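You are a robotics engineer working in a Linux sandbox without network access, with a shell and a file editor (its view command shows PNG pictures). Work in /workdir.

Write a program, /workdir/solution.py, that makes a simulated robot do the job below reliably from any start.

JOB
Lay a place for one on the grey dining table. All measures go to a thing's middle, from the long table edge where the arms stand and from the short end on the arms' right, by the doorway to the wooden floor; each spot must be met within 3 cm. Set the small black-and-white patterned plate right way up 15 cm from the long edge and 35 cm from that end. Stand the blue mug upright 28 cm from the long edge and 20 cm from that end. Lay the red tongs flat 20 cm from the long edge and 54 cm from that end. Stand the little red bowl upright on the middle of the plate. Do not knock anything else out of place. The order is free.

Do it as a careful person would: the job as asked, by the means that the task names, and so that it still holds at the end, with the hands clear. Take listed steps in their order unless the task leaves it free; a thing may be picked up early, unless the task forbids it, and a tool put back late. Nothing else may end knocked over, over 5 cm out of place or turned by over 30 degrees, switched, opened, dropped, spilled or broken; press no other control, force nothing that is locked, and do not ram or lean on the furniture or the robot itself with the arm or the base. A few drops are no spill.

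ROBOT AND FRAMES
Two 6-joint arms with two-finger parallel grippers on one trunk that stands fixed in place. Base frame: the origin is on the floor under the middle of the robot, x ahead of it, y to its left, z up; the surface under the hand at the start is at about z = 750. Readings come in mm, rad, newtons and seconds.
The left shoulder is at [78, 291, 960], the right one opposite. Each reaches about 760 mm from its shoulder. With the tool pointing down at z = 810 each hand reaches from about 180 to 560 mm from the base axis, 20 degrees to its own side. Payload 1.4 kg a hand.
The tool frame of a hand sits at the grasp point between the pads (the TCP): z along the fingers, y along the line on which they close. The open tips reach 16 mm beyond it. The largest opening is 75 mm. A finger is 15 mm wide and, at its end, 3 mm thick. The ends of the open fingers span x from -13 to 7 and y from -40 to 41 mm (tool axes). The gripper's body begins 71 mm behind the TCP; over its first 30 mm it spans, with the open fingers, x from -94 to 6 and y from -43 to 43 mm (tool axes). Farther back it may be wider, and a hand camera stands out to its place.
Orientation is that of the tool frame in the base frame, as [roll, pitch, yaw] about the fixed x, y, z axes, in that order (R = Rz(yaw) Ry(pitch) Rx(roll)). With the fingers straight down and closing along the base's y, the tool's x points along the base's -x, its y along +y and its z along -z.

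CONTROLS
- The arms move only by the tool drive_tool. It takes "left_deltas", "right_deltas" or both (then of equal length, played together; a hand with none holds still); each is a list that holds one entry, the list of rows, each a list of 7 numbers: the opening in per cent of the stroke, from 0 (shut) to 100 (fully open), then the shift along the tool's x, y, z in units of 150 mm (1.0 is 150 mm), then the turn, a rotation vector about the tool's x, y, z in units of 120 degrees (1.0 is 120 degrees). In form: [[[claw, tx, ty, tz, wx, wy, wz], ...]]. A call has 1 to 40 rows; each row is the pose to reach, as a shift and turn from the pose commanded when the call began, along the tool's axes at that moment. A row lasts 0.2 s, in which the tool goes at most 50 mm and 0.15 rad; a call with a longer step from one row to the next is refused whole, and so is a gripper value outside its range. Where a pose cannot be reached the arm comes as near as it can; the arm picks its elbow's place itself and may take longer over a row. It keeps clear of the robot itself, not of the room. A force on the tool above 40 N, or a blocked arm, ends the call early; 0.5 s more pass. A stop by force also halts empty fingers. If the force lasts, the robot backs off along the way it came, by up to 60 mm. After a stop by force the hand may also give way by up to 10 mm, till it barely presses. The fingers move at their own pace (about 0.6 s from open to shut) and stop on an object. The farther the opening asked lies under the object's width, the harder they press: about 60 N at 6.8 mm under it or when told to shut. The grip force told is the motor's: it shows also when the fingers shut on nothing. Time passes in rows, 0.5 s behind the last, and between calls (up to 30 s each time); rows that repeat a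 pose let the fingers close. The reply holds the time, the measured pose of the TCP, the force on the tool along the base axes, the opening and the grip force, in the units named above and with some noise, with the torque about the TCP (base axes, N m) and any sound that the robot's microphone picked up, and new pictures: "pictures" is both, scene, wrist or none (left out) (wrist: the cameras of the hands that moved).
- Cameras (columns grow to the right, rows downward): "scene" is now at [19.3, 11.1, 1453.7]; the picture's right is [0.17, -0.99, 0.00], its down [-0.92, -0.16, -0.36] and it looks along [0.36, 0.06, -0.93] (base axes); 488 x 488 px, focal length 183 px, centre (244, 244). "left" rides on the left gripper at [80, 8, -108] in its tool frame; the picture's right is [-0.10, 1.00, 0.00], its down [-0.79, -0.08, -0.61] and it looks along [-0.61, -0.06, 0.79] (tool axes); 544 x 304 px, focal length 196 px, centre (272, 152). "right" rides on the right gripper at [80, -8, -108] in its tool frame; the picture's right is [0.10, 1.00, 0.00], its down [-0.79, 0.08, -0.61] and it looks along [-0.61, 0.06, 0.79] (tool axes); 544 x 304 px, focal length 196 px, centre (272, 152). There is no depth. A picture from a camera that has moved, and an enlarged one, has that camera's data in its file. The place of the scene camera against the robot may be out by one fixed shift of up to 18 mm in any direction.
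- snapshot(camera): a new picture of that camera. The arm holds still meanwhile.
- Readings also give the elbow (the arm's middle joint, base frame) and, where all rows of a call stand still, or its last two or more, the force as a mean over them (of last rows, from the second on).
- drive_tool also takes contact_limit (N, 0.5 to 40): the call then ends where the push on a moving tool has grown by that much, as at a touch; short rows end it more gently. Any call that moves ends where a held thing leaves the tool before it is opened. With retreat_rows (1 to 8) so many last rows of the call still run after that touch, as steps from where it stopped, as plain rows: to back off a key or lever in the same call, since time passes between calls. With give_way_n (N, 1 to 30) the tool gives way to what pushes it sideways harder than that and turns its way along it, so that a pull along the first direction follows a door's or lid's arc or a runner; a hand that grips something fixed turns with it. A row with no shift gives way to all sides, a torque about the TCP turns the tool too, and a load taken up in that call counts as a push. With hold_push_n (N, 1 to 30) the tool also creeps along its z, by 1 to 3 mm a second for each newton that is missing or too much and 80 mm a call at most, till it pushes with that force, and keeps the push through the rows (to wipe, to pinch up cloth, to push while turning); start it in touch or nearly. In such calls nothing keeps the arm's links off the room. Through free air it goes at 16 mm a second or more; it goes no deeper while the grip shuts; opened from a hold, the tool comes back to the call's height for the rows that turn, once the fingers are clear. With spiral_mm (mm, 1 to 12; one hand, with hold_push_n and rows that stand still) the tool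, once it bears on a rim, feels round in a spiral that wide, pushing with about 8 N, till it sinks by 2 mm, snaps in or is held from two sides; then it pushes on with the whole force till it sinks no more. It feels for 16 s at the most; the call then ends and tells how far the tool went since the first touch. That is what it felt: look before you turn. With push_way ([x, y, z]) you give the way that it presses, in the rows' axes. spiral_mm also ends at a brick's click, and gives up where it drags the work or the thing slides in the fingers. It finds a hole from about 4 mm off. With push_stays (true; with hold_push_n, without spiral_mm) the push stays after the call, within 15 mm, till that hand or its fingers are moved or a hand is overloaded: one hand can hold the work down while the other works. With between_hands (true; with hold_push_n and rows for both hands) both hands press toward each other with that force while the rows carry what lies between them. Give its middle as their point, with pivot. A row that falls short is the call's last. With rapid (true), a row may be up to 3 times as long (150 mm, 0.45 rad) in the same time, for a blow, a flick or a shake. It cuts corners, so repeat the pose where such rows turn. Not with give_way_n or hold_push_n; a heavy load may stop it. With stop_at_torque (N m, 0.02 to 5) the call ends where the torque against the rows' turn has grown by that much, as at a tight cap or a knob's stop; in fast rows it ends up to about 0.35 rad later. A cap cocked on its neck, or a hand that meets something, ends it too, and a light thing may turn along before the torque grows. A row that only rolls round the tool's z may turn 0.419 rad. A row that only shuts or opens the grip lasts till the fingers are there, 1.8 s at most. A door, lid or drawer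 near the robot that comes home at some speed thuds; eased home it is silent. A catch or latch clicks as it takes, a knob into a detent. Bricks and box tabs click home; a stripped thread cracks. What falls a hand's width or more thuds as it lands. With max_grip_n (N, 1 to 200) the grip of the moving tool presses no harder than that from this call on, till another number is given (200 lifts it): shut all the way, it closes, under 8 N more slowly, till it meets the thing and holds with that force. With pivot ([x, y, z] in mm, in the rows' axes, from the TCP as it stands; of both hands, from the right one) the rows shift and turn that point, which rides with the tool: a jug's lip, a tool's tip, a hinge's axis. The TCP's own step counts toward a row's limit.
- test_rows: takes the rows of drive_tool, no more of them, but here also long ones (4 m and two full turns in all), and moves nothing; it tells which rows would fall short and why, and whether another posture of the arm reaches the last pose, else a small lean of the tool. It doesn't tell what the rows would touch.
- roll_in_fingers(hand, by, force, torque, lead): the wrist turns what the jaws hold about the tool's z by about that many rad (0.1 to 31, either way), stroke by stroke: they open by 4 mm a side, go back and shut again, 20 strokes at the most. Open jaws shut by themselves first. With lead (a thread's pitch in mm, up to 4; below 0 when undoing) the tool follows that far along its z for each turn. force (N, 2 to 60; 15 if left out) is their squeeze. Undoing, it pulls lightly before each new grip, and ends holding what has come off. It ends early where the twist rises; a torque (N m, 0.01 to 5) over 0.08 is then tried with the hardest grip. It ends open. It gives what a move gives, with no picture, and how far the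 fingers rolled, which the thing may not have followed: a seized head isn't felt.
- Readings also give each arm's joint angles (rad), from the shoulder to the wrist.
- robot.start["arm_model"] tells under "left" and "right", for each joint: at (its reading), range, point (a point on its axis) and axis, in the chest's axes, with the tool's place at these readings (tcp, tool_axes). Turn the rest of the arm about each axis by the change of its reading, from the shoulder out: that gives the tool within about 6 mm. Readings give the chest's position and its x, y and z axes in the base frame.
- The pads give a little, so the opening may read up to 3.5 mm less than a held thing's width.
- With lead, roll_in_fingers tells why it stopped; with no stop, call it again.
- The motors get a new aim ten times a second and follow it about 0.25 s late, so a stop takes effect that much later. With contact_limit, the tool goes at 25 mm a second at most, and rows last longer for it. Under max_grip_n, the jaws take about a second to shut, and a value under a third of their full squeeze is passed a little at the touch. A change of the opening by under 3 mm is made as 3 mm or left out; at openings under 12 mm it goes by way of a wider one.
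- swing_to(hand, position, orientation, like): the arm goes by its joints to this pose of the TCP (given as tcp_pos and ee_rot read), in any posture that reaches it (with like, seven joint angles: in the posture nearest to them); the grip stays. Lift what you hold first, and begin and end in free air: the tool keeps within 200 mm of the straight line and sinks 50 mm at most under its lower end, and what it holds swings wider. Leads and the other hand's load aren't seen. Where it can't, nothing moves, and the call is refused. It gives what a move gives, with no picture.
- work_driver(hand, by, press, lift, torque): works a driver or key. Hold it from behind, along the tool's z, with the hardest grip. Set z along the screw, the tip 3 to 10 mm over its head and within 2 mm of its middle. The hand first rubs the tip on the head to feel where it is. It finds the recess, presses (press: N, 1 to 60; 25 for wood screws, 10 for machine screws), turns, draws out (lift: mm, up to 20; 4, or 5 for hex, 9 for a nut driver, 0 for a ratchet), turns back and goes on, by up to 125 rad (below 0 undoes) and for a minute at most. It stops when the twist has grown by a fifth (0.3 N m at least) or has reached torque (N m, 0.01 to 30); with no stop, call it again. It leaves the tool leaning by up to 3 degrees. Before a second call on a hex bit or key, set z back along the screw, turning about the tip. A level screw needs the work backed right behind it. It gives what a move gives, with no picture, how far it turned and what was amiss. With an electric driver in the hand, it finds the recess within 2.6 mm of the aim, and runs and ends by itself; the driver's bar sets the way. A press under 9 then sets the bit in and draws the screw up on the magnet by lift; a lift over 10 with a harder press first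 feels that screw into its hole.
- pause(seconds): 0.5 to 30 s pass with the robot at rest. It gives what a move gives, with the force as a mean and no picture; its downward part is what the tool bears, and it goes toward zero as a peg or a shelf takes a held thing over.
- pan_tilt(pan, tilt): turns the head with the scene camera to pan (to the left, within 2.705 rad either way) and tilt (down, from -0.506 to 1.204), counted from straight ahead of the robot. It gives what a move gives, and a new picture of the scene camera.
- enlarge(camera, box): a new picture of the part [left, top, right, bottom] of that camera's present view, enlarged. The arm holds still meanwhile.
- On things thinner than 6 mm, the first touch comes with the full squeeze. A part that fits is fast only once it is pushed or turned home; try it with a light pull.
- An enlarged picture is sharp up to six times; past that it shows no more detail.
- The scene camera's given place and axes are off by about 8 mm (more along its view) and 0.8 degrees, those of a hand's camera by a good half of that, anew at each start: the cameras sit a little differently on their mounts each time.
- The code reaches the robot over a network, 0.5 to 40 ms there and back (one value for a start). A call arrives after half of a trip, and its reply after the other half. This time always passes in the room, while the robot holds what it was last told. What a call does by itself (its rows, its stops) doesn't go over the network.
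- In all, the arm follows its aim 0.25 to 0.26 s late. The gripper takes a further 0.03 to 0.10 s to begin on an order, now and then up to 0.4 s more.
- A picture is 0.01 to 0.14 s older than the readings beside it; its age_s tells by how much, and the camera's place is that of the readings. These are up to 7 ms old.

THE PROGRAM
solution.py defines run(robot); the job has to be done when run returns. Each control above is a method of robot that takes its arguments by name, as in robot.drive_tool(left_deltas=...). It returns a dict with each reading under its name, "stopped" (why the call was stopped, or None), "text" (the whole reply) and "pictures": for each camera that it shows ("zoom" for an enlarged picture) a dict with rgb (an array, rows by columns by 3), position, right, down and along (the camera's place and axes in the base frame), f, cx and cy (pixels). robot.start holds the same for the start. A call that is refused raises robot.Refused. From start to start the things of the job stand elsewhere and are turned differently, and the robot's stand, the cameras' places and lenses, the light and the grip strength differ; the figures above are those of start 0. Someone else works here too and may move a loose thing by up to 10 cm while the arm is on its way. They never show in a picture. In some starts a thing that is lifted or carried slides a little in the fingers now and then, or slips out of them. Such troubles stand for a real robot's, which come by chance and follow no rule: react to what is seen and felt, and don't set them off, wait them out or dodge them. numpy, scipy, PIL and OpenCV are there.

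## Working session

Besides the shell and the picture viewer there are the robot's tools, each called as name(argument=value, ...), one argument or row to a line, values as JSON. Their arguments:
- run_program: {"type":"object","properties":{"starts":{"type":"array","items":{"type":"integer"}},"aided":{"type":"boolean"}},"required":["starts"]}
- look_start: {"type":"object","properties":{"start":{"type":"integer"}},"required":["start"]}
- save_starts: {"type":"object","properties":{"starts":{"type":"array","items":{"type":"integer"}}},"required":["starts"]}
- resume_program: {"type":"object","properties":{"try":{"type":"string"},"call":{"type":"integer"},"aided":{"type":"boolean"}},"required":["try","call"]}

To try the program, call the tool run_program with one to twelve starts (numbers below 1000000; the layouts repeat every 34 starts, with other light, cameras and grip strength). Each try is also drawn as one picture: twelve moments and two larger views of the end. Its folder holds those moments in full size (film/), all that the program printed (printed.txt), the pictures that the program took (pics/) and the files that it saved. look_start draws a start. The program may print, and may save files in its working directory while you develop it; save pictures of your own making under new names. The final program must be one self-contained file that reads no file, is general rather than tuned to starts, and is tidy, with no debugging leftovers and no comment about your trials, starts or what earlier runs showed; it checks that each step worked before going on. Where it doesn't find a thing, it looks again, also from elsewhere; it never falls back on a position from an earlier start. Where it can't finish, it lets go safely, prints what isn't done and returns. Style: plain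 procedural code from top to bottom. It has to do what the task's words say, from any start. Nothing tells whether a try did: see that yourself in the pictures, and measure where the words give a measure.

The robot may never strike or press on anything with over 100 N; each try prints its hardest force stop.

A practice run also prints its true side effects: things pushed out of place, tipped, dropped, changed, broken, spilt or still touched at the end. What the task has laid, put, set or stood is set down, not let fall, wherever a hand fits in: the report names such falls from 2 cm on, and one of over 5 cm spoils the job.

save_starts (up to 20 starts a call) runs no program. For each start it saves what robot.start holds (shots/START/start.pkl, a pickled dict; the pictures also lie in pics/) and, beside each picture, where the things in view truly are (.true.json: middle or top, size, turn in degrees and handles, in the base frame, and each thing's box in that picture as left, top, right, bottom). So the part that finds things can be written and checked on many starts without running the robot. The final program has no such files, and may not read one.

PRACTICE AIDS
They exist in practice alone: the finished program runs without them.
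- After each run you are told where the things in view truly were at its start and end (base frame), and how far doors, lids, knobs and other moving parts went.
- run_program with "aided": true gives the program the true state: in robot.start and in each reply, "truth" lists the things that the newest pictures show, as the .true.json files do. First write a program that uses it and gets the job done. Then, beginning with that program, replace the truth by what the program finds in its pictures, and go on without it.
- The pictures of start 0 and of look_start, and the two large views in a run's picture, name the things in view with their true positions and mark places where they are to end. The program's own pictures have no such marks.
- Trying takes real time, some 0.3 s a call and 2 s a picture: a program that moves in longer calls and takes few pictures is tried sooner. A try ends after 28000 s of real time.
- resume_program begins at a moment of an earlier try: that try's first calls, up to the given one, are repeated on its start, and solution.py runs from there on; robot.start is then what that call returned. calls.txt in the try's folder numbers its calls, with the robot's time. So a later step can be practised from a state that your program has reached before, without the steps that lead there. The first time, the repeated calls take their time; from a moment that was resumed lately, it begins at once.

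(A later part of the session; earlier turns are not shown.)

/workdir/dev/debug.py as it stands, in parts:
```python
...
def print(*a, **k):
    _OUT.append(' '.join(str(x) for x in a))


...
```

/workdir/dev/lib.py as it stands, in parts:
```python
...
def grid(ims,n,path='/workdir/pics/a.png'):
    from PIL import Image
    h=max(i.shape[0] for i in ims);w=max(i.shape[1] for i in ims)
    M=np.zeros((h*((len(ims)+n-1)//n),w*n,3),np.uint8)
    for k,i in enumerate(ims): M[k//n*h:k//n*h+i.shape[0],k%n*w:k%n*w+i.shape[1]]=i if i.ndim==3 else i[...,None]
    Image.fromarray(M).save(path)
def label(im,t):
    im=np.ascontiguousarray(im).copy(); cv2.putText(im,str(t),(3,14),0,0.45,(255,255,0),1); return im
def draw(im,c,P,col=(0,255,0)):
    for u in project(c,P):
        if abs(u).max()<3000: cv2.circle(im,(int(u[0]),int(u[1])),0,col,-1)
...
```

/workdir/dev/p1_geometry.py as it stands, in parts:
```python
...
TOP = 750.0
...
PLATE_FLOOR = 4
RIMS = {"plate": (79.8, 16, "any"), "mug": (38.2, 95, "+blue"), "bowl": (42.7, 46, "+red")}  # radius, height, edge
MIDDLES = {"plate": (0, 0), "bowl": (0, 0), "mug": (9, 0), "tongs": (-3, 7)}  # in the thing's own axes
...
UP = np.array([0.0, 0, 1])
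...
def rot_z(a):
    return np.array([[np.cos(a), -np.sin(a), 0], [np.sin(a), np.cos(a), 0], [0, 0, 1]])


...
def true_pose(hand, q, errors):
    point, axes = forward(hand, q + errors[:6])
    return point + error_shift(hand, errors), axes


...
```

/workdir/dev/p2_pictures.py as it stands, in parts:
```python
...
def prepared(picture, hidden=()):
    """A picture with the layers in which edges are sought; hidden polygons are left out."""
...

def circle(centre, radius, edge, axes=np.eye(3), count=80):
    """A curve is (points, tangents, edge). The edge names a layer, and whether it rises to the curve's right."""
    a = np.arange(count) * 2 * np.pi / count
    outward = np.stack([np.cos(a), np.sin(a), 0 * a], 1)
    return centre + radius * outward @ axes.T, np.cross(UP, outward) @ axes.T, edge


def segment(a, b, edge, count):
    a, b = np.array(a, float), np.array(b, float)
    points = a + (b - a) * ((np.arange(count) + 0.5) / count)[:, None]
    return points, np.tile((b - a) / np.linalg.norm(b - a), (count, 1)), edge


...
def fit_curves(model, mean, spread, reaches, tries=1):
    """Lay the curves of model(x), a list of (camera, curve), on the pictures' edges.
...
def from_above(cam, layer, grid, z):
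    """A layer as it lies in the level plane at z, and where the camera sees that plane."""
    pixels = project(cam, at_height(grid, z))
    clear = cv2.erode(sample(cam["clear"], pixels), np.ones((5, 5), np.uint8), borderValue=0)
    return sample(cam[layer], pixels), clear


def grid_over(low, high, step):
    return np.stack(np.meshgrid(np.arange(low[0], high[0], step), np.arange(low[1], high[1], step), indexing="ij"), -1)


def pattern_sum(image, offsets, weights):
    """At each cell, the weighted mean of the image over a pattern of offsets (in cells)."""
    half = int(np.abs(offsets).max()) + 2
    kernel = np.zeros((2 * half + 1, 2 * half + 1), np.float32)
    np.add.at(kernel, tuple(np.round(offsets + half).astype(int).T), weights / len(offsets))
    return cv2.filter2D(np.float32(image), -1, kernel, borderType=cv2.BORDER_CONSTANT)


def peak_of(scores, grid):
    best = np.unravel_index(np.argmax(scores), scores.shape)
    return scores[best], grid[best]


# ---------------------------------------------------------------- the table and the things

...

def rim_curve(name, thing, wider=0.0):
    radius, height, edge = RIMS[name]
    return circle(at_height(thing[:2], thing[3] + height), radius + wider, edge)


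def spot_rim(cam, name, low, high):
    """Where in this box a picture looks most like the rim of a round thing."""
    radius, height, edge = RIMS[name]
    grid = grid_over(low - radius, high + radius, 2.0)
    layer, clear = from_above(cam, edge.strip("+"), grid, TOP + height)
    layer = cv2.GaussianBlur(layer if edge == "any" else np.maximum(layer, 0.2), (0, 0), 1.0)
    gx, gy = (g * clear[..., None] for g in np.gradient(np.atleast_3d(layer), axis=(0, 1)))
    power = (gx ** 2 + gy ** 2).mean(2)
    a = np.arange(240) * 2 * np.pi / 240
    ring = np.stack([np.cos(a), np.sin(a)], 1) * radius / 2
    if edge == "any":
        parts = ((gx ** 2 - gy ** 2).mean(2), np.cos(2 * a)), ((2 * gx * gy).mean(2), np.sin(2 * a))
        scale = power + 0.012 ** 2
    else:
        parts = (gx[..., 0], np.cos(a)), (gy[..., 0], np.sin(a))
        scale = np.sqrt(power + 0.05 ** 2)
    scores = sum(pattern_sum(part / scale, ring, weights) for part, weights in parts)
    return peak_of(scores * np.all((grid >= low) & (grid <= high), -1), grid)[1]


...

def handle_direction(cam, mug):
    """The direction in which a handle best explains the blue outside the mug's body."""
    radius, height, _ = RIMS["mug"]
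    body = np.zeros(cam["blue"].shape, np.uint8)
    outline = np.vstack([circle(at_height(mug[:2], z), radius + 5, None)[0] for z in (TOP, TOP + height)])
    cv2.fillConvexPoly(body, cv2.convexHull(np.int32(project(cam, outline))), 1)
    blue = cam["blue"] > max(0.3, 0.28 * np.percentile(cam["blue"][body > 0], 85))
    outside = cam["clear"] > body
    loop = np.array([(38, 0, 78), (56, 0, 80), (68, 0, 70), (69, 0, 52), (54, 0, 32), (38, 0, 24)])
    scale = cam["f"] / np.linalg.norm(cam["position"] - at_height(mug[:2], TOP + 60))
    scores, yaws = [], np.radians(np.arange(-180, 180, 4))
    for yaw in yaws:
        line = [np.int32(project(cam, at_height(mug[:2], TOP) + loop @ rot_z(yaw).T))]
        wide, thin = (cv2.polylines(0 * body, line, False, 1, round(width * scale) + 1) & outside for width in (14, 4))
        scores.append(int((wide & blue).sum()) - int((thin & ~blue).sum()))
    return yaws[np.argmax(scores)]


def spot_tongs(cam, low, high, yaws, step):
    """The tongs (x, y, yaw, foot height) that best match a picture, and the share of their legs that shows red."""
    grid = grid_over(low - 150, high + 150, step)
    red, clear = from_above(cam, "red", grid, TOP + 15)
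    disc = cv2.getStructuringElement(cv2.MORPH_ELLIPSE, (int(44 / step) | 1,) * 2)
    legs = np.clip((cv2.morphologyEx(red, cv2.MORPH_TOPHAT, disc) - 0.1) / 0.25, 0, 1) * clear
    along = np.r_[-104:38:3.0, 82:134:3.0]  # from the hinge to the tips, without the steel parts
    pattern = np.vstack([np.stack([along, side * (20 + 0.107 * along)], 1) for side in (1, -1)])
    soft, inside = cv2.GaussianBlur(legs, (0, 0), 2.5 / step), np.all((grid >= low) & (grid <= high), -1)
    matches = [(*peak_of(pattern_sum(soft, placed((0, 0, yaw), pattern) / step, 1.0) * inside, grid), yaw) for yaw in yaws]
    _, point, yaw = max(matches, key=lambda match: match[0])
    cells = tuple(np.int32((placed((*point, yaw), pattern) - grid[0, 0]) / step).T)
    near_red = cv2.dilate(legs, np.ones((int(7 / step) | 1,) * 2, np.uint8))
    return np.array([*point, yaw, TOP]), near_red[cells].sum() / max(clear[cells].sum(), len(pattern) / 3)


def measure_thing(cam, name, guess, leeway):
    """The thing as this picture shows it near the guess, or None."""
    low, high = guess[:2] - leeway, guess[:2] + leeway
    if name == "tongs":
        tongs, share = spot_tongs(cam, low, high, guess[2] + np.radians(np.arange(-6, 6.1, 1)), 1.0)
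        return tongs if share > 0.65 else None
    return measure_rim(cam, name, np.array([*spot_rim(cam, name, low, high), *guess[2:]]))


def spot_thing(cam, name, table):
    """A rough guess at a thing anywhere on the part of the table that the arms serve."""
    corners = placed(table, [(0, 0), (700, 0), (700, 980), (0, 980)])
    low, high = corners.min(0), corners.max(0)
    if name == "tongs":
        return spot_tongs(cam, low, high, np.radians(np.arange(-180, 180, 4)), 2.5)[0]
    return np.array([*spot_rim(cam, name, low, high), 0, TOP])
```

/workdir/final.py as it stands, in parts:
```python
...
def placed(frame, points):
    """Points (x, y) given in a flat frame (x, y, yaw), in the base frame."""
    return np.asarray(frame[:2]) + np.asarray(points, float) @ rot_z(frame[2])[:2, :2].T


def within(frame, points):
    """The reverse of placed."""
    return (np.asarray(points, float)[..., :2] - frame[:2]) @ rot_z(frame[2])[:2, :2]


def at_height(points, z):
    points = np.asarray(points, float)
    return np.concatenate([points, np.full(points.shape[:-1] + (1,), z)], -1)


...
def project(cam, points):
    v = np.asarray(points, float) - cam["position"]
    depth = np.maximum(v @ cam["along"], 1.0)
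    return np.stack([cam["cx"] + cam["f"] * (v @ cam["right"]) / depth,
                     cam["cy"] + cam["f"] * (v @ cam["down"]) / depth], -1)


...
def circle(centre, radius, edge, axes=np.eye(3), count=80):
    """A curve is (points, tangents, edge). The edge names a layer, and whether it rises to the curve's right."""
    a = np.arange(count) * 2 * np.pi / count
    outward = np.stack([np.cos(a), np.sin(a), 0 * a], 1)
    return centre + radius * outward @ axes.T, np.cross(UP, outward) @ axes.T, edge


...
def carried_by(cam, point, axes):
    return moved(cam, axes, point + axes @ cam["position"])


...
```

```bash
cd /workdir; python - <<'E'
exec(open('/workdir/dev/lib.py').read())
T={}
for f in glob.glob(f'/workdir/shots/0/pics/*.true.json'):
    d=json.load(open(f)); d=d if isinstance(d,list) else d.get('things',d)
    for t in d: T[t['name']]=t
for t in T.values(): print({k:v for k,v in t.items() if k!='box'})
E
grep -h -E "^PLAN|^survey" runs/010_start{0,9,18}/trace.txt | cut -c1-220
```

```text
{'name': 'side plate', 'centre': [334.0, 150.0, 758.0], 'size': [160.0, 158.0, 16.0], 'yaw': 3.0, 'tilt': 0, 'foot_top_z': [750.0, 766.0]}
{'name': 'dining table', 'centre': [638.0, 340.0, 375.0], 'size': [935.0, 1360.0, 750.0], 'yaw': 0.0, 'tilt': 0, 'foot_top_z': [0.0, 750.0]}
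{'name': 'mug', 'centre': [331.0, -264.0, 797.0], 'size': [116.0, 78.0, 95.0], 'yaw': 0.0, 'tilt': 0, 'foot_top_z': [750.0, 845.0], 'handles': [[385.0, -264.0, 805.0]]}
{'name': 'tongs', 'centre': [358.0, 473.0, 765.0], 'size': [269.0, 45.0, 30.0], 'yaw': 0.0, 'tilt': 0, 'foot_top_z': [750.0, 780.0], 'handles': [[326.0, 458.0, 765.0]]}
{'name': 'ramekin', 'centre': [611.0, -49.0, 773.0], 'size': [90.0, 88.0, 46.0], 'yaw': -73.0, 'tilt': 0, 'foot_top_z': [750.0, 796.0]}
survey {'plate': array([164.3, 490.1,   0. ]), 'tongs': array([184. , 806.4,   0. ]), 'mug': array([152.9,  75.8,   0. ]), 'bowl': array([441.9, 291.2,   0. ])}
PLAN plate left lean 65 from [343.3 146.9   0.  750. ] to [329.4   6.7  -0.1 750. ] n=8
survey {'plate': array([153.8, 347.7,   0. ]), 'tongs': array([184. , 806.4,   0. ]), 'mug': array([152.8,  75.9,   0. ]), 'bowl': array([441.9, 291.2,   0. ])}
PLAN tongs left lean 15 from [365.  456.3   0.  750. ] to [381.8 189.9   0.  750. ] n=14
survey {'plate': array([153.8, 347.7,   0. ]), 'tongs': array([195.6, 540.4,   0. ]), 'mug': array([152.8,  75.9,   0. ]), 'bowl': array([441.9, 291.2,   0. ])}
PLAN mug right lean 15 from [ 324.  -267.4    0.   750. ] to [ 450.9 -142.9    0.   750. ] n=10
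survey {'plate': array([153.8, 347.7,   0. ]), 'tongs': array([195.6, 540.4,   0. ]), 'mug': array([210. , 100.8,   0. ]), 'bowl': array([441.9, 291.2,   0. ])}
PLAN mug right lean 15 from [ 381.2 -242.2    0.   750. ] to [ 450.9 -142.9    0.   750. ] n=8
survey {'plate': array([153.8, 347.7,   0. ]), 'tongs': array([195.6, 540.4,   0. ]), 'mug': array([273.3, 193.4,  -8. ]), 'bowl': array([442. , 291.2,   0. ])}
PLAN bowl left lean 45 from [621.5 -51.2   0.  750. ] to [333.2   4.5   0.  754. ] n=16
survey {'plate': array([153.8, 347.8,   0. ]), 'tongs': array([195.6, 540.4,   0. ]), 'mug': array([273.2, 193.4,  -8. ]), 'bowl': array([160.3, 344.9,   0. ])}
survey {'plate': array([266.1, 539.9,   0. ]), 'tongs': array([251.6, 775.8,   0. ]), 'mug': array([148.1, 173.8,   0. ]), 'bowl': array([427.5, 338.5,   0. ])}
PLAN plate left lean 65 from [448.9 156.6   0.  750. ] to [331.2 -32.3  -0.7 750. ] n=12
survey {'plate': array([150.6, 347. ,   0. ]), 'tongs': array([251.6, 775.8,   0. ]), 'mug': array([148. , 173.8,   0. ]), 'bowl': array([427.6, 338.4,   0. ])}
PLAN tongs left lean 15 from [439.3 385.6   0.  750. ] to [385.7 150.2  -0.  750. ] n=14
survey {'plate': array([150.4, 347. ,   0. ]), 'tongs': array([200.6, 541.7,   3. ]), 'mug': array([147.9, 173.9,   0. ]), 'bowl': array([427.6, 338.5,   0. ])}
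PLAN mug right lean 15 from [ 318.6 -208.4    0.   750. ] to [ 450.9 -183.3   -0.   750. ] n=8
survey {'plate': array([150.6, 346.9,   0. ]), 'tongs': array([200.6, 541.7,   3. ]), 'mug': array([277.6, 196.7,  -8. ]), 'bowl': array([427.6, 338.4,   0. ])}
PLAN bowl right lean 30 from [608.7 -46.2   0.  750. ] to [331.7 -35.4  -0.  754. ] n=14
survey {'plate': array([150.5, 346.9,   0. ]), 'tongs': array([200.6, 541.7,   3. ]), 'mug': array([277.8, 196.7,  -8. ]), 'bowl': array([147.1, 342. ,   0. ])}
survey {'plate': array([186. , 469.4,   0. ]), 'tongs': array([250.7, 636.8,   0. ]), 'mug': array([ 44.1, 153.1,   0. ]), 'bowl': array([402.6, 388.6,   0. ])}
PLAN plate left lean 65 from [442.5  68.2   0.  750. ] to [406.5 -51.2  -1.7 750. ] n=18
survey {'plate': array([152.1, 347.4,   0. ]), 'tongs': array([250.7, 636.8,   0. ]), 'mug': array([ 44.1, 153.1,   0. ]), 'bowl': array([402.7, 388.6,   0. ])}
PLAN tongs left lean 15 from [510.3 228.5   0.  750. ] to [459.6 131.7  -0.  750. ] n=6
survey {'plate': array([152.1, 347.4,   0. ]), 'tongs': array([196.6, 544.2,   1. ]), 'mug': array([ 44.1, 153.1,   0. ]), 'bowl': array([402.7, 388.6,   0. ])}
PLAN mug right lean 15 from [ 291.5 -248.1    0.   750. ] to [ 527.4 -201.3   -0.   750. ] n=14
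survey {'plate': array([152.2, 347.4,   0. ]), 'tongs': array([196.6, 544.2,   1. ]), 'mug': array([278.2, 200. ,   0. ]), 'bowl': array([402.6, 388.6,   0. ])}
PLAN bowl right lean 58 from [659.1 -12.8   0.  750. ] to [408.6 -53.8  -0.  754. ] n=14
survey {'plate': array([152.1, 347.3,   0. ]), 'tongs': array([196.6, 544.2,   1. ]), 'mug': array([278.2, 200. ,   0. ]), 'bowl': array([402.7, 388.6,   0. ])}
PLAN bowl right lean 58 from [659.2 -12.8   0.  750. ] to [408.6 -53.9  -0.  754. ] n=14
survey {'plate': array([152.2, 347.5,   0. ]), 'tongs': array([196.6, 544.2,   1. ]), 'mug': array([278.2, 200. ,   0. ]), 'bowl': array([162.6, 348.9,   0. ])}
```

View /workdir/start0/pics/000_scene.png

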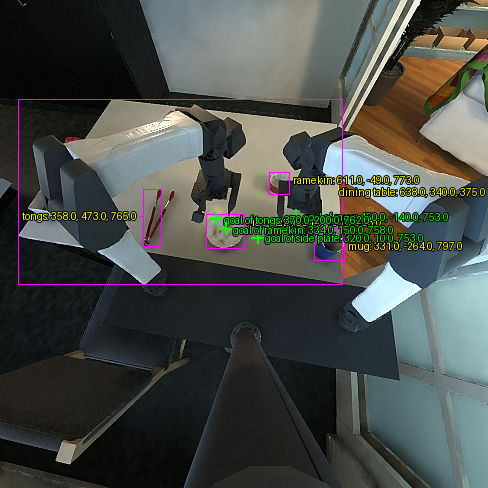

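```bash
cd /workdir; cat > dev/t1.py <<'E'
exec(open('/workdir/dev/lib.py').read())
ims=[]
for s,ii in ((1,(0,3)),(11,(0,3)),(2,(3,-9))):
    L=pickle.load(open(f'/workdir/runs/010_start{s}/log.pkl','rb'))
    tb=[l for l in L if l['tag']=='survey'][0]['table']
    H=[l for l in L if l['tag']=='head']
    for i in ii:
        c=H[i]['cam']; im=c['rgb'].copy()
        for y in range(0,1400,100):
            for x in range(0,1000,100):
                u=project(c,at_height(placed(tb,(x,y)),750)); 
                if abs(u).max()<1000: cv2.circle(im,(int(u[0]),int(u[1])),1,(0,255,0) if x%500 and y%500 else (255,255,0),-1)
        ims.append(label(im,s))
grid(ims,3)
E
python dev/t1.py
```

```text
(no output)
```

View /workdir/pics/a.png

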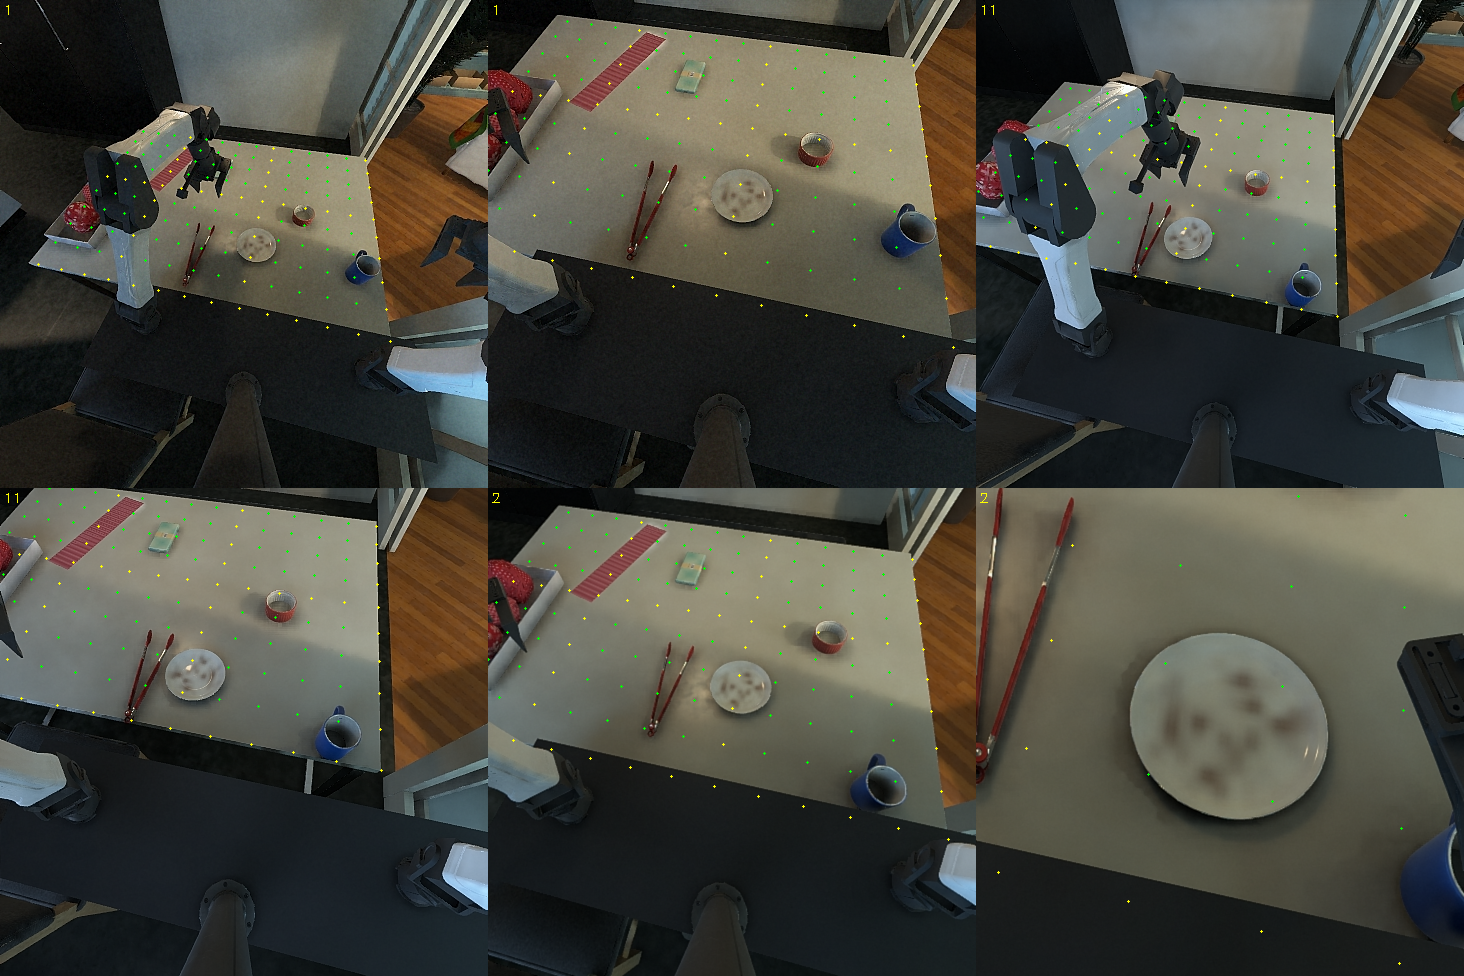

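```bash
cd /workdir; cp -r dev dev_v1; python - <<'E'
import re
p='/workdir/dev/p2_pictures.py'; s=open(p).read()
a=s.index('def circle('); b=s.index('def segment(')
s=s[:a]+'''def arc(centre, radius, edge, count, facing=0.0, half=np.pi):
    """A curve is (points, tangents, edge). The edge names a layer, and whether it rises to the curve's right."""
    a = facing + half * np.linspace(-1, 1, 2 * count + 1)[1::2]
    outward = np.stack([np.cos(a), np.sin(a), 0 * a], 1)
    return centre + radius * outward, np.cross(UP, outward), edge


'''+s[b:]
a=s.index('def peak_of('); b=s.index('# ---------------------------------------------------------------- the table and')
s=s[:a]+'''def peaks_of(scores, grid, count):
    """The highest scores that lie well apart, with their places."""
    peaks = []
    for _ in range(count):
        best = np.unravel_index(np.argmax(scores), scores.shape)
        peaks.append((scores[best], grid[best]))
        scores = scores * (np.linalg.norm(grid - grid[best], axis=-1) > 40)
    return peaks


'''+s[b:]
a=s.index('def rim_curve('); b=s.index('def spot_rim(')
s=s[:a]+'''def outline_curves(name, thing, eye, wider=0.0):
    """A round thing (x, y, yaw, foot height) as seen from the eye: its rim and, if it is tall, its foot and sides."""
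    radius, height, colour = RIMS[name]
    rim, foot, radius = at_height(thing[:2], thing[3] + height), at_height(thing[:2], thing[3] + 2), radius + wider
    if name == "plate":
        return [arc(rim, radius, "any", 80)]
    dx, dy = (eye - rim)[:2]
    facing, half = np.arctan2(dy, dx), np.arccos(radius / max(np.hypot(dx, dy), 1.1 * radius))
    sides = [(rot_z(facing + side * half)[:, 0], sign + colour) for side, sign in ((1, "+"), (-1, "-"))]
    return [arc(rim, radius, "+" + colour, 30, facing, half), arc(rim, radius, "any", 24, facing + np.pi, np.pi - half),
            arc(foot, radius - 0.4, "-" + colour, 24, facing, half),
            *(segment(rim + (radius + 1) * out - 8 * UP, foot + radius * out + 4 * UP, edge, 8) for out, edge in sides)]


'''+s[b:]
a=s.index('def spot_rim('); b=s.index('def handle_direction(')
s=s[:a]+'''def spot_rim(cam, name, low, high, count):
    """The places in this box where a picture looks most like the rim of a round thing."""
    radius, height, colour = RIMS[name]
    grid = grid_over(low - radius, high + radius, 2.0)
    layer, clear = from_above(cam, colour, grid, TOP + height)
    layer = cv2.GaussianBlur(layer if colour == "any" else np.maximum(layer, 0.2), (0, 0), 1.0)
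    gx, gy = (g * clear[..., None] for g in np.gradient(np.atleast_3d(layer), axis=(0, 1)))
    power = (gx ** 2 + gy ** 2).mean(2)
    a = np.arange(240) * 2 * np.pi / 240
    ring = np.stack([np.cos(a), np.sin(a)], 1) * radius / 2
    if colour == "any":
        parts = ((gx ** 2 - gy ** 2).mean(2), np.cos(2 * a)), ((2 * gx * gy).mean(2), np.sin(2 * a))
        scale = power + 0.012 ** 2
    else:
        parts = (gx[..., 0], np.cos(a)), (gy[..., 0], np.sin(a))
        scale = np.sqrt(power + 0.05 ** 2)
    scores = sum(pattern_sum(part / scale, ring, weights) for part, weights in parts)
    return [point for _, point in peaks_of(scores * np.all((grid >= low) & (grid <= high), -1), grid, count)]


def measure_rim(cam, name, guess, leeway):
    """The round thing if its outline is near the guess and of the right size, else None."""
    def model(x):
        return [(cam, curve) for curve in outline_curves(name, [x[0], x[1], 0, guess[3]], cam["position"], x[2])]

    starts = guess[:2], spot_rim(cam, name, guess[:2] - leeway, guess[:2] + leeway, 1)[0]
    fit = max((fit_curves(model, [*start, 0], [5, 5, 1], (6, 3, 2)) for start in starts), key=lambda fit: fit["score"])
    STAT.append((fit['hits'], fit['seen'], fit['x']))
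    if fit["hits"].sum() < max(22, 0.45 * fit["seen"].sum()) or abs(fit["x"][2]) > 1.5:
        return None
    return np.r_[fit["x"][:2], guess[2:]]


'''+s[b:]
s=s.replace('circle(at_height(mug[:2], z), radius + 5, None)[0]','arc(at_height(mug[:2], z), radius + 5, None, 40)[0]')
s=s.replace('''(*peak_of(pattern_sum(soft, placed((0, 0, yaw), pattern) / step, 1.0) * inside, grid), yaw) for yaw in yaws]''','''(*peaks_of(pattern_sum(soft, placed((0, 0, yaw), pattern) / step, 1.0) * inside, grid, 1)[0], yaw)
               for yaw in yaws]''')
a=s.index('def measure_thing(')
s=s[:a]+'''def measure_thing(cam, name, guess, leeway):
    """The thing as this picture shows it near the guess, or None."""
    if name != "tongs":
        return measure_rim(cam, name, guess, leeway)
    tongs, share = spot_tongs(cam, guess[:2] - leeway, guess[:2] + leeway, guess[2] + np.radians(np.arange(-6, 6.1, 1)), 1.0)
    STAT.append((share, tongs - guess))
    return tongs if share > 0.65 and np.abs(tongs - guess).max() < leeway - 1.5 else None


def spot_thing(cam, name, table):
    """Rough guesses at a thing anywhere on the part of the table that the arms serve."""
    corners = placed(table, [(0, 0), (700, 0), (700, 980), (0, 980)])
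    low, high = corners.min(0), corners.max(0)
    if name == "tongs":
        return [spot_tongs(cam, low, high, np.radians(np.arange(-180, 180, 4)), 2.5)[0]]
    return [np.array([*point, 0, TOP]) for point in spot_rim(cam, name, low, high, 6)]


STAT = []
'''
open(p,'w').write(s)
p='/workdir/dev/p1_geometry.py'; s=open(p).read()
s=s.replace('''RIMS = {"plate": (79.8, 16, "any"), "mug": (38.2, 95, "+blue"), "bowl": (42.7, 46, "+red")}  # radius, height, edge''','''RIMS = {"plate": (79.8, 16, "any"), "mug": (38.2, 95, "blue"), "bowl": (42.7, 46, "red")}  # radius, height, colour''')
open(p,'w').write(s)
E
cat > dev/t1.py <<'E'
exec(open('/workdir/dev/lib.py').read())
import re
def prep(c):
    p=prepared(c); p['clear']=c['clear']; return p
for f in sorted(glob.glob('/workdir/runs/010_start*')):
    L=pickle.load(open(f+'/log.pkl','rb')); tr=open(f+'/trace.txt').read().split('PLAN ')[1:]
    for blk in tr:
        name=blk.split()[0]; looks=[int(v) for v in re.findall(r'look (\d+)',blk)][:3]
        things=[l for l in L[:looks[0]] if l['tag']=='survey'][-1]['things']
        out=[]
        for i in looks:
            l=L[i]; c=prep(l['cam']); err=L[i]['errors']
            if L[i+1]['tag']=='corrected' if i+1<len(L) else False: v=prep(L[i+1]['cam'])
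            else: v=carried_by(c,*true_pose(l['hand'],l['q'],err))
            m=measure_thing(v,name,things[name],15); st=STAT[-1]
            out.append(('ok ' if m is not None else 'NO ')+(f'{st[0]:.2f} {st[1][:2]}' if name=='tongs' else f'{st[0].sum()}/{st[1].sum()} {st[2]-[*things[name][:2],0]}'))
        print(f[-7:],name,' | '.join(out))
E
python dev/t1.py | sort -k2,2 -s
```

```text
_start0 bowl ok 62/94 [-0.3 -0.  -0.3] | ok 48/70 [-0.1  0.1 -0.1] | NO 37/84 [ 0.2  0.3 -0.4]
_start1 bowl ok 26/40 [0.7 0.2 0.2] | ok 63/94 [ 0.1 -0.   0.1] | NO 33/84 [-0.6 -3.  -0.2]
start11 bowl ok 67/94 [-0.4 -0.  -0.4]
_start0 mug ok 61/77 [0.2 0.1 0.1] | NO 3/24 [-54.3 -52.8  -0.1]
_start0 mug ok 60/80 [-0.   0.1  0. ] | ok 70/91 [0.3 0.1 0.1] | ok 52/83 [0.7 0.3 0.4]
_start1 mug ok 66/89 [ 0.3 -0.1  0.1] | ok 65/90 [ 0.3 -0.2 -0. ] | ok 54/82 [ 0.9 -1.   0.2]
start11 mug ok 52/65 [-0.2 -0.2 -0.1] | ok 68/90 [-0.3 -0.1 -0.3] | ok 55/84 [-0.6  1.2 -0.2]
start13 mug ok 71/94 [0.4 0.3 0.3] | ok 60/88 [0.5 0.1 0.3] | ok 53/86 [-0.3  0.6  0.3]
start13 mug ok 58/94 [ 0.1 -0.   0.3] | ok 57/94 [-0.2 -0.1  0.2] | ok 62/94 [-0.8 -0.4  0.2]
start13 mug ok 57/94 [-0.2 -0.3  0.3] | ok 63/94 [-0.3 -0.4  0.3] | ok 63/94 [-1.1 -0.7  0.2]
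_start0 plate ok 69/80 [ 0.2 -0.3  0.3] | ok 43/67 [ 0.3 -0.   0.2] | ok 48/60 [-0.6 -0.2  0.1]
_start1 plate ok 70/80 [ 0.2 -0.5  0.2] | ok 44/68 [-0.1 -1.5  0.3] | NO 29/65 [-0.2 -4.8  0.6]
start11 plate ok 61/72 [ 0.4 -0.2  0.4] | ok 54/64 [ 0.2 -0.5  0.4] | ok 41/61 [ 0.8 -0.3  0.5]
start13 plate ok 59/80 [ 0.1 -0.5  0.1] | ok 41/68 [-0.2 -0.1  0.1] | ok 37/64 [-0.6  0.1  0.1]
_start0 tongs ok 1.00 [2. 0.] | ok 1.00 [3. 1.] | ok 0.96 [0. 1.]
_start1 tongs ok 0.95 [0. 0.] | ok 0.97 [ 1. -1.] | ok 1.00 [ 2. -2.]
_start1 tongs ok 0.93 [2. 1.] | ok 0.96 [0. 3.] | ok 1.00 [1. 2.]
_start1 tongs ok 0.93 [2. 0.] | ok 0.96 [2. 0.] | ok 1.00 [2. 0.]
start11 tongs ok 1.01 [2. 1.] | NO 0.31 [12. 15.]
start11 tongs ok 1.00 [1. 2.] | ok 1.00 [1. 1.] | ok 1.00 [1. 2.]
start13 tongs ok 0.99 [-1. -1.] | ok 1.00 [ 0. -1.] | ok 1.00 [-2. -2.]
start13 tongs ok 0.99 [3. 1.] | NO 0.12 [ 15. -13.]
start13 tongs ok 0.99 [ 2. -1.] | ok 0.99 [2. 0.] | ok 1.00 [2. 1.]Traceback (most recent call last):
  File "/workdir/dev/t1.py", line 9, in <module>
    things=[l for l in L[:looks[0]] if l['tag']=='survey'][-1]['things']
                          ~~~~~^^^
IndexError: list index out of range
```

```bash
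cd /workdir; sed -i "s/        things=\[l for/        if not looks: continue\n        things=[l for/" dev/t1.py; python dev/t1.py | sort -k2,2 -s | grep -v tongs | grep -E "NO|start(18|2|20|22|27|3|6|9) " | cut -c1-150; python dev/t1.py | grep tongs | grep NO
cat > dev/t2.py <<'E'
exec(open('/workdir/dev/lib.py').read())
def prep(c):
    p=prepared(c); p['clear']=c['clear']; return p
# false candidates, anywhere on the table, in close and overview pictures
rng=np.random.default_rng(0)
for name in ('bowl','mug','plate'):
  R=[];Tr=[]
  for f in sorted(glob.glob('/workdir/runs/010_start*')):
    L=pickle.load(open(f+'/log.pkl','rb')); sv=[l for l in L if l['tag']=='survey']; tb=sv[0]['table']
    for i,th in ((3,sv[0]['things']),(len(L)-2,sv[-1]['things'])):
        if L[i]['tag']!='head': continue
        c=prep(L[i]['cam'])
        for k,g in enumerate(spot_thing(c,name,tb)):
            measure_rim(c,name,g,12); h,s,x=STAT[-1]
            t=th.get(name,th['plate'])
            (Tr if np.linalg.norm(x[:2]-t[:2])<20 else R).append((h.sum()/max(s.sum(),49),k,i==3,*within(tb,x[:2]),x[2]))
  R=np.array(R);Tr=np.array(Tr); np.set_printoptions(precision=2); print(name,'false',R[np.argsort(-R[:,0])][:3]); print(' true',Tr[np.argsort(Tr[:,0])][:3],Tr[:,1].max())
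E
python dev/t2.py
```

```text
_start0 bowl ok 62/94 [-0.3 -0.  -0.3] | ok 48/70 [-0.1  0.1 -0.1] | NO 37/84 [ 0.2  0.3 -0.4]
_start1 bowl ok 26/40 [0.7 0.2 0.2] | ok 63/94 [ 0.1 -0.   0.1] | NO 33/84 [-0.6 -3.  -0.2]
start18 bowl NO 14/14 [ 4.8 -2.4  0.1] | ok 53/74 [ 0.4 -0.4  0.1]
start18 bowl NO 12/13 [0.7 0.1 0. ] | ok 53/74 [ 0.4 -0.1  0.2] | ok 36/80 [-1.5 -0.5 -0.1]
_start2 bowl NO 0/0 [0. 0. 0.] | NO 0/0 [0. 0. 0.]
_start2 bowl NO 0/0 [0. 0. 0.]
start20 bowl ok 66/94 [0.4 1.3 0.1] | ok 73/89 [ 0.3  0.1 -0. ] | ok 63/87 [-1.2 -0.7 -0.3]
start22 bowl ok 61/94 [ 0.7 -1.3 -0. ] | ok 50/71 [-0.3 -0.6 -0.4] | NO 20/85 [-11.4   7.   -0. ]
start27 bowl ok 52/89 [ 1.6 -0.4 -0.1] | ok 60/80 [ 0.3 -0.1  0.2] | ok 46/84 [-0.4  1.5 -0.2]
_start3 bowl ok 74/94 [ 0.5 -0.1  0. ] | ok 61/86 [ 0.4 -0.   0.4] | NO 34/85 [-1.8  2.3  0.1]
_start6 bowl ok 66/94 [ 0.7 -0.3 -0.1] | ok 62/87 [0.2 0.1 0.1] | ok 45/80 [-1.2 -0.3 -0.4]
_start9 bowl ok 28/31 [1.  0.4 0.1] | ok 59/82 [ 0.  -0.2 -0. ] | ok 48/84 [-3.6  1.  -0.3]
_start0 mug ok 61/77 [0.2 0.1 0.1] | NO 3/24 [-54.3 -52.8  -0.1]
start18 mug ok 67/84 [-0.3  0.6  0.3] | ok 63/91 [-0.   0.5  0.3] | ok 58/83 [-0.6  0.7  0.4]
_start2 mug ok 64/94 [0.2 0.5 0.2] | ok 64/88 [0.1 0.3 0.1] | ok 57/88 [0.2 0.5 0.1]
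_start2 mug ok 67/94 [0.4 0.4 0.3] | ok 67/94 [0.5 0.4 0.3]
_start2 mug ok 67/94 [0.3 0.1 0.2] | ok 65/94 [0.5 0.5 0.3]
start20 mug ok 53/86 [-0.1 -0.4 -0.3] | ok 59/91 [-0.2 -0.4 -0.4] | ok 45/83 [ 0.9 -1.   0.1]
start22 mug ok 59/78 [0.  0.7 0.4] | ok 48/90 [-0.2  0.5  0.1] | ok 46/83 [-0.6 -0.2 -0.2]
start27 mug ok 72/94 [0.4 0.1 0.3] | ok 63/88 [ 0.5 -0.   0.3] | ok 52/84 [-0.4  0.9  0.4]
_start3 mug ok 63/79 [ 0.3 -0.4  0.1] | ok 73/91 [ 0.2 -0.3  0.2] | ok 51/83 [1.7 0.  0.6]
_start6 mug ok 67/77 [-0.2  0.3  0.3] | NO 4/91 [-13.1  -2.    0. ]
_start6 mug ok 65/94 [-0.1  0.2 -0. ] | ok 57/87 [-0.4  0.2 -0.2] | ok 45/81 [-0.3  0.5  0.2]
_start6 mug ok 65/78 [-0.2 -0.5 -0.3] | ok 63/90 [-0.3 -0.5 -0.3] | ok 42/84 [0.5 2.2 0. ]
_start9 mug ok 66/75 [-0.1 -0.1  0.1] | ok 61/90 [0.1 0.1 0.1] | ok 56/82 [-1.2  1.7  0.5]
_start1 plate ok 70/80 [ 0.2 -0.5  0.2] | ok 44/68 [-0.1 -1.5  0.3] | NO 29/65 [-0.2 -4.8  0.6]
start18 plate ok 54/69 [ 0.5 -0.1  0.4] | ok 55/65 [ 0.2 -0.3  0.4] | ok 47/62 [ 1.3 -1.   0.4]
_start2 plate ok 63/80 [-0.1 -0.4  0. ] | ok 46/68 [-0.1 -0.1  0.1] | ok 54/67 [-0.  -3.2 -0.1]
start20 plate ok 67/80 [-0.  -1.4  0.2] | ok 41/68 [ 0.1 -0.6  0.3] | ok 42/63 [-0.4 -6.1  0.2]
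start22 plate ok 65/80 [0.4 0.7 0.5] | ok 44/68 [ 0.2 -1.8  0.2] | ok 34/69 [-3.6  3.  -0.1]
start27 plate ok 52/68 [-0.1 -0.3  0. ] | ok 38/68 [-0.1  0.2  0.1] | ok 42/64 [ 1.9  0.3 -0.1]
_start3 plate ok 78/80 [-0.1 -0.6  0.1] | ok 53/67 [ 0.  -0.2  0.2] | ok 38/61 [ 0.5 -0.2  0.2]
_start6 plate ok 53/77 [0.2 1.1 0.5] | ok 40/67 [0.1 0.9 0.2] | ok 33/68 [-1.5  1.9 -0.3]
_start9 plate ok 66/80 [ 0.3 -0.   0.4] | ok 48/66 [ 0.3 -0.   0.1] | ok 32/68 [ 2.5 -3.3  0.3]
start11 tongs ok 1.01 [2. 1.] | NO 0.31 [12. 15.]
start13 tongs ok 0.99 [3. 1.] | NO 0.12 [ 15. -13.]
start20 tongs ok 1.01 [2. 0.] | ok 1.00 [2. 0.] | NO 0.40 [13. 10.]
start27 tongs ok 0.95 [5. 1.] | ok 0.96 [4. 1.] | NO 0.00 [-10.  13.]
_start3 tongs ok 0.99 [-1.  0.] | NO 0.27 [-15. -15.]
bowl false [[  0.18   1.     0.   103.83 564.89   0.02]
 [  0.16   1.     1.    91.48 739.23  -0.06]
 [  0.16   5.     1.   200.56 703.39  -0.05]]
 true [[  0.61   0.     1.   403.82 282.82   0.11]
 [  0.62   0.     1.   441.22 361.87  -0.04]
 [  0.66   0.     1.   424.99 431.29   0.01]] 0.0
mug false [[  0.3    5.     0.   120.71 346.14  -0.87]
 [  0.29   2.     0.   106.29 355.26  -0.75]
 [  0.2    4.     1.   275.62  69.56   0.08]]
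 true [[  0.31   5.     0.   267.63 194.22  -0.01]
 [  0.47   0.     1.   213.07  99.12  -0.01]
 [  0.5    0.     1.   223.85 127.1   -0.25]] 5.0
plate false [[  0.39   3.     1.   252.23 563.69  -0.14]
 [  0.35   2.     1.    47.52  90.19   0.16]
 [  0.33   1.     1.    90.15  14.88  -0.05]]
 true [[  0.65   1.     0.   153.66 350.63  -0.29]
 [  0.8    0.     0.   152.29 347.59   0.29]
 [  0.85   0.     1.   185.94 468.85  -0.04]] 1.0
```

```bash
cd /workdir; cat > dev/t1.py <<'E'
exec(open('/workdir/dev/lib.py').read())
import re
def prep(c):
    p=prepared(c); p['clear']=c['clear']; return p
ims=[]
for s,name in ((22,'bowl'),(1,'bowl'),(3,'bowl'),(1,'plate'),(6,'mug'),(20,'tongs')):
    f=f'/workdir/runs/010_start{s}'
    L=pickle.load(open(f+'/log.pkl','rb')); tr=[b for b in open(f+'/trace.txt').read().split('PLAN ')[1:] if b.startswith(name)]
    blk=tr[0 if name=='tongs' else -1]; looks=[int(v) for v in re.findall(r'look (\d+)',blk)][:3]
    things=[l for l in L[:looks[0]] if l['tag']=='survey'][-1]['things']
    l=L[looks[2]]; v=carried_by(prep(l['cam']),*true_pose(l['hand'],l['q'],l['errors'])); im=v['rgb'].copy()
    if name!='tongs':
        for cv in outline_curves(name,things[name],v['position']): draw(im,v,cv[0])
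    e=cv2.morphologyEx(v['clear'],cv2.MORPH_GRADIENT,np.ones((2,2),np.uint8))>0; im[e]=(0,160,160)
    ims.append(label(im,f'{s} {name}'))
grid(ims,2)
E
python dev/t1.py
```

```text
(no output)
```

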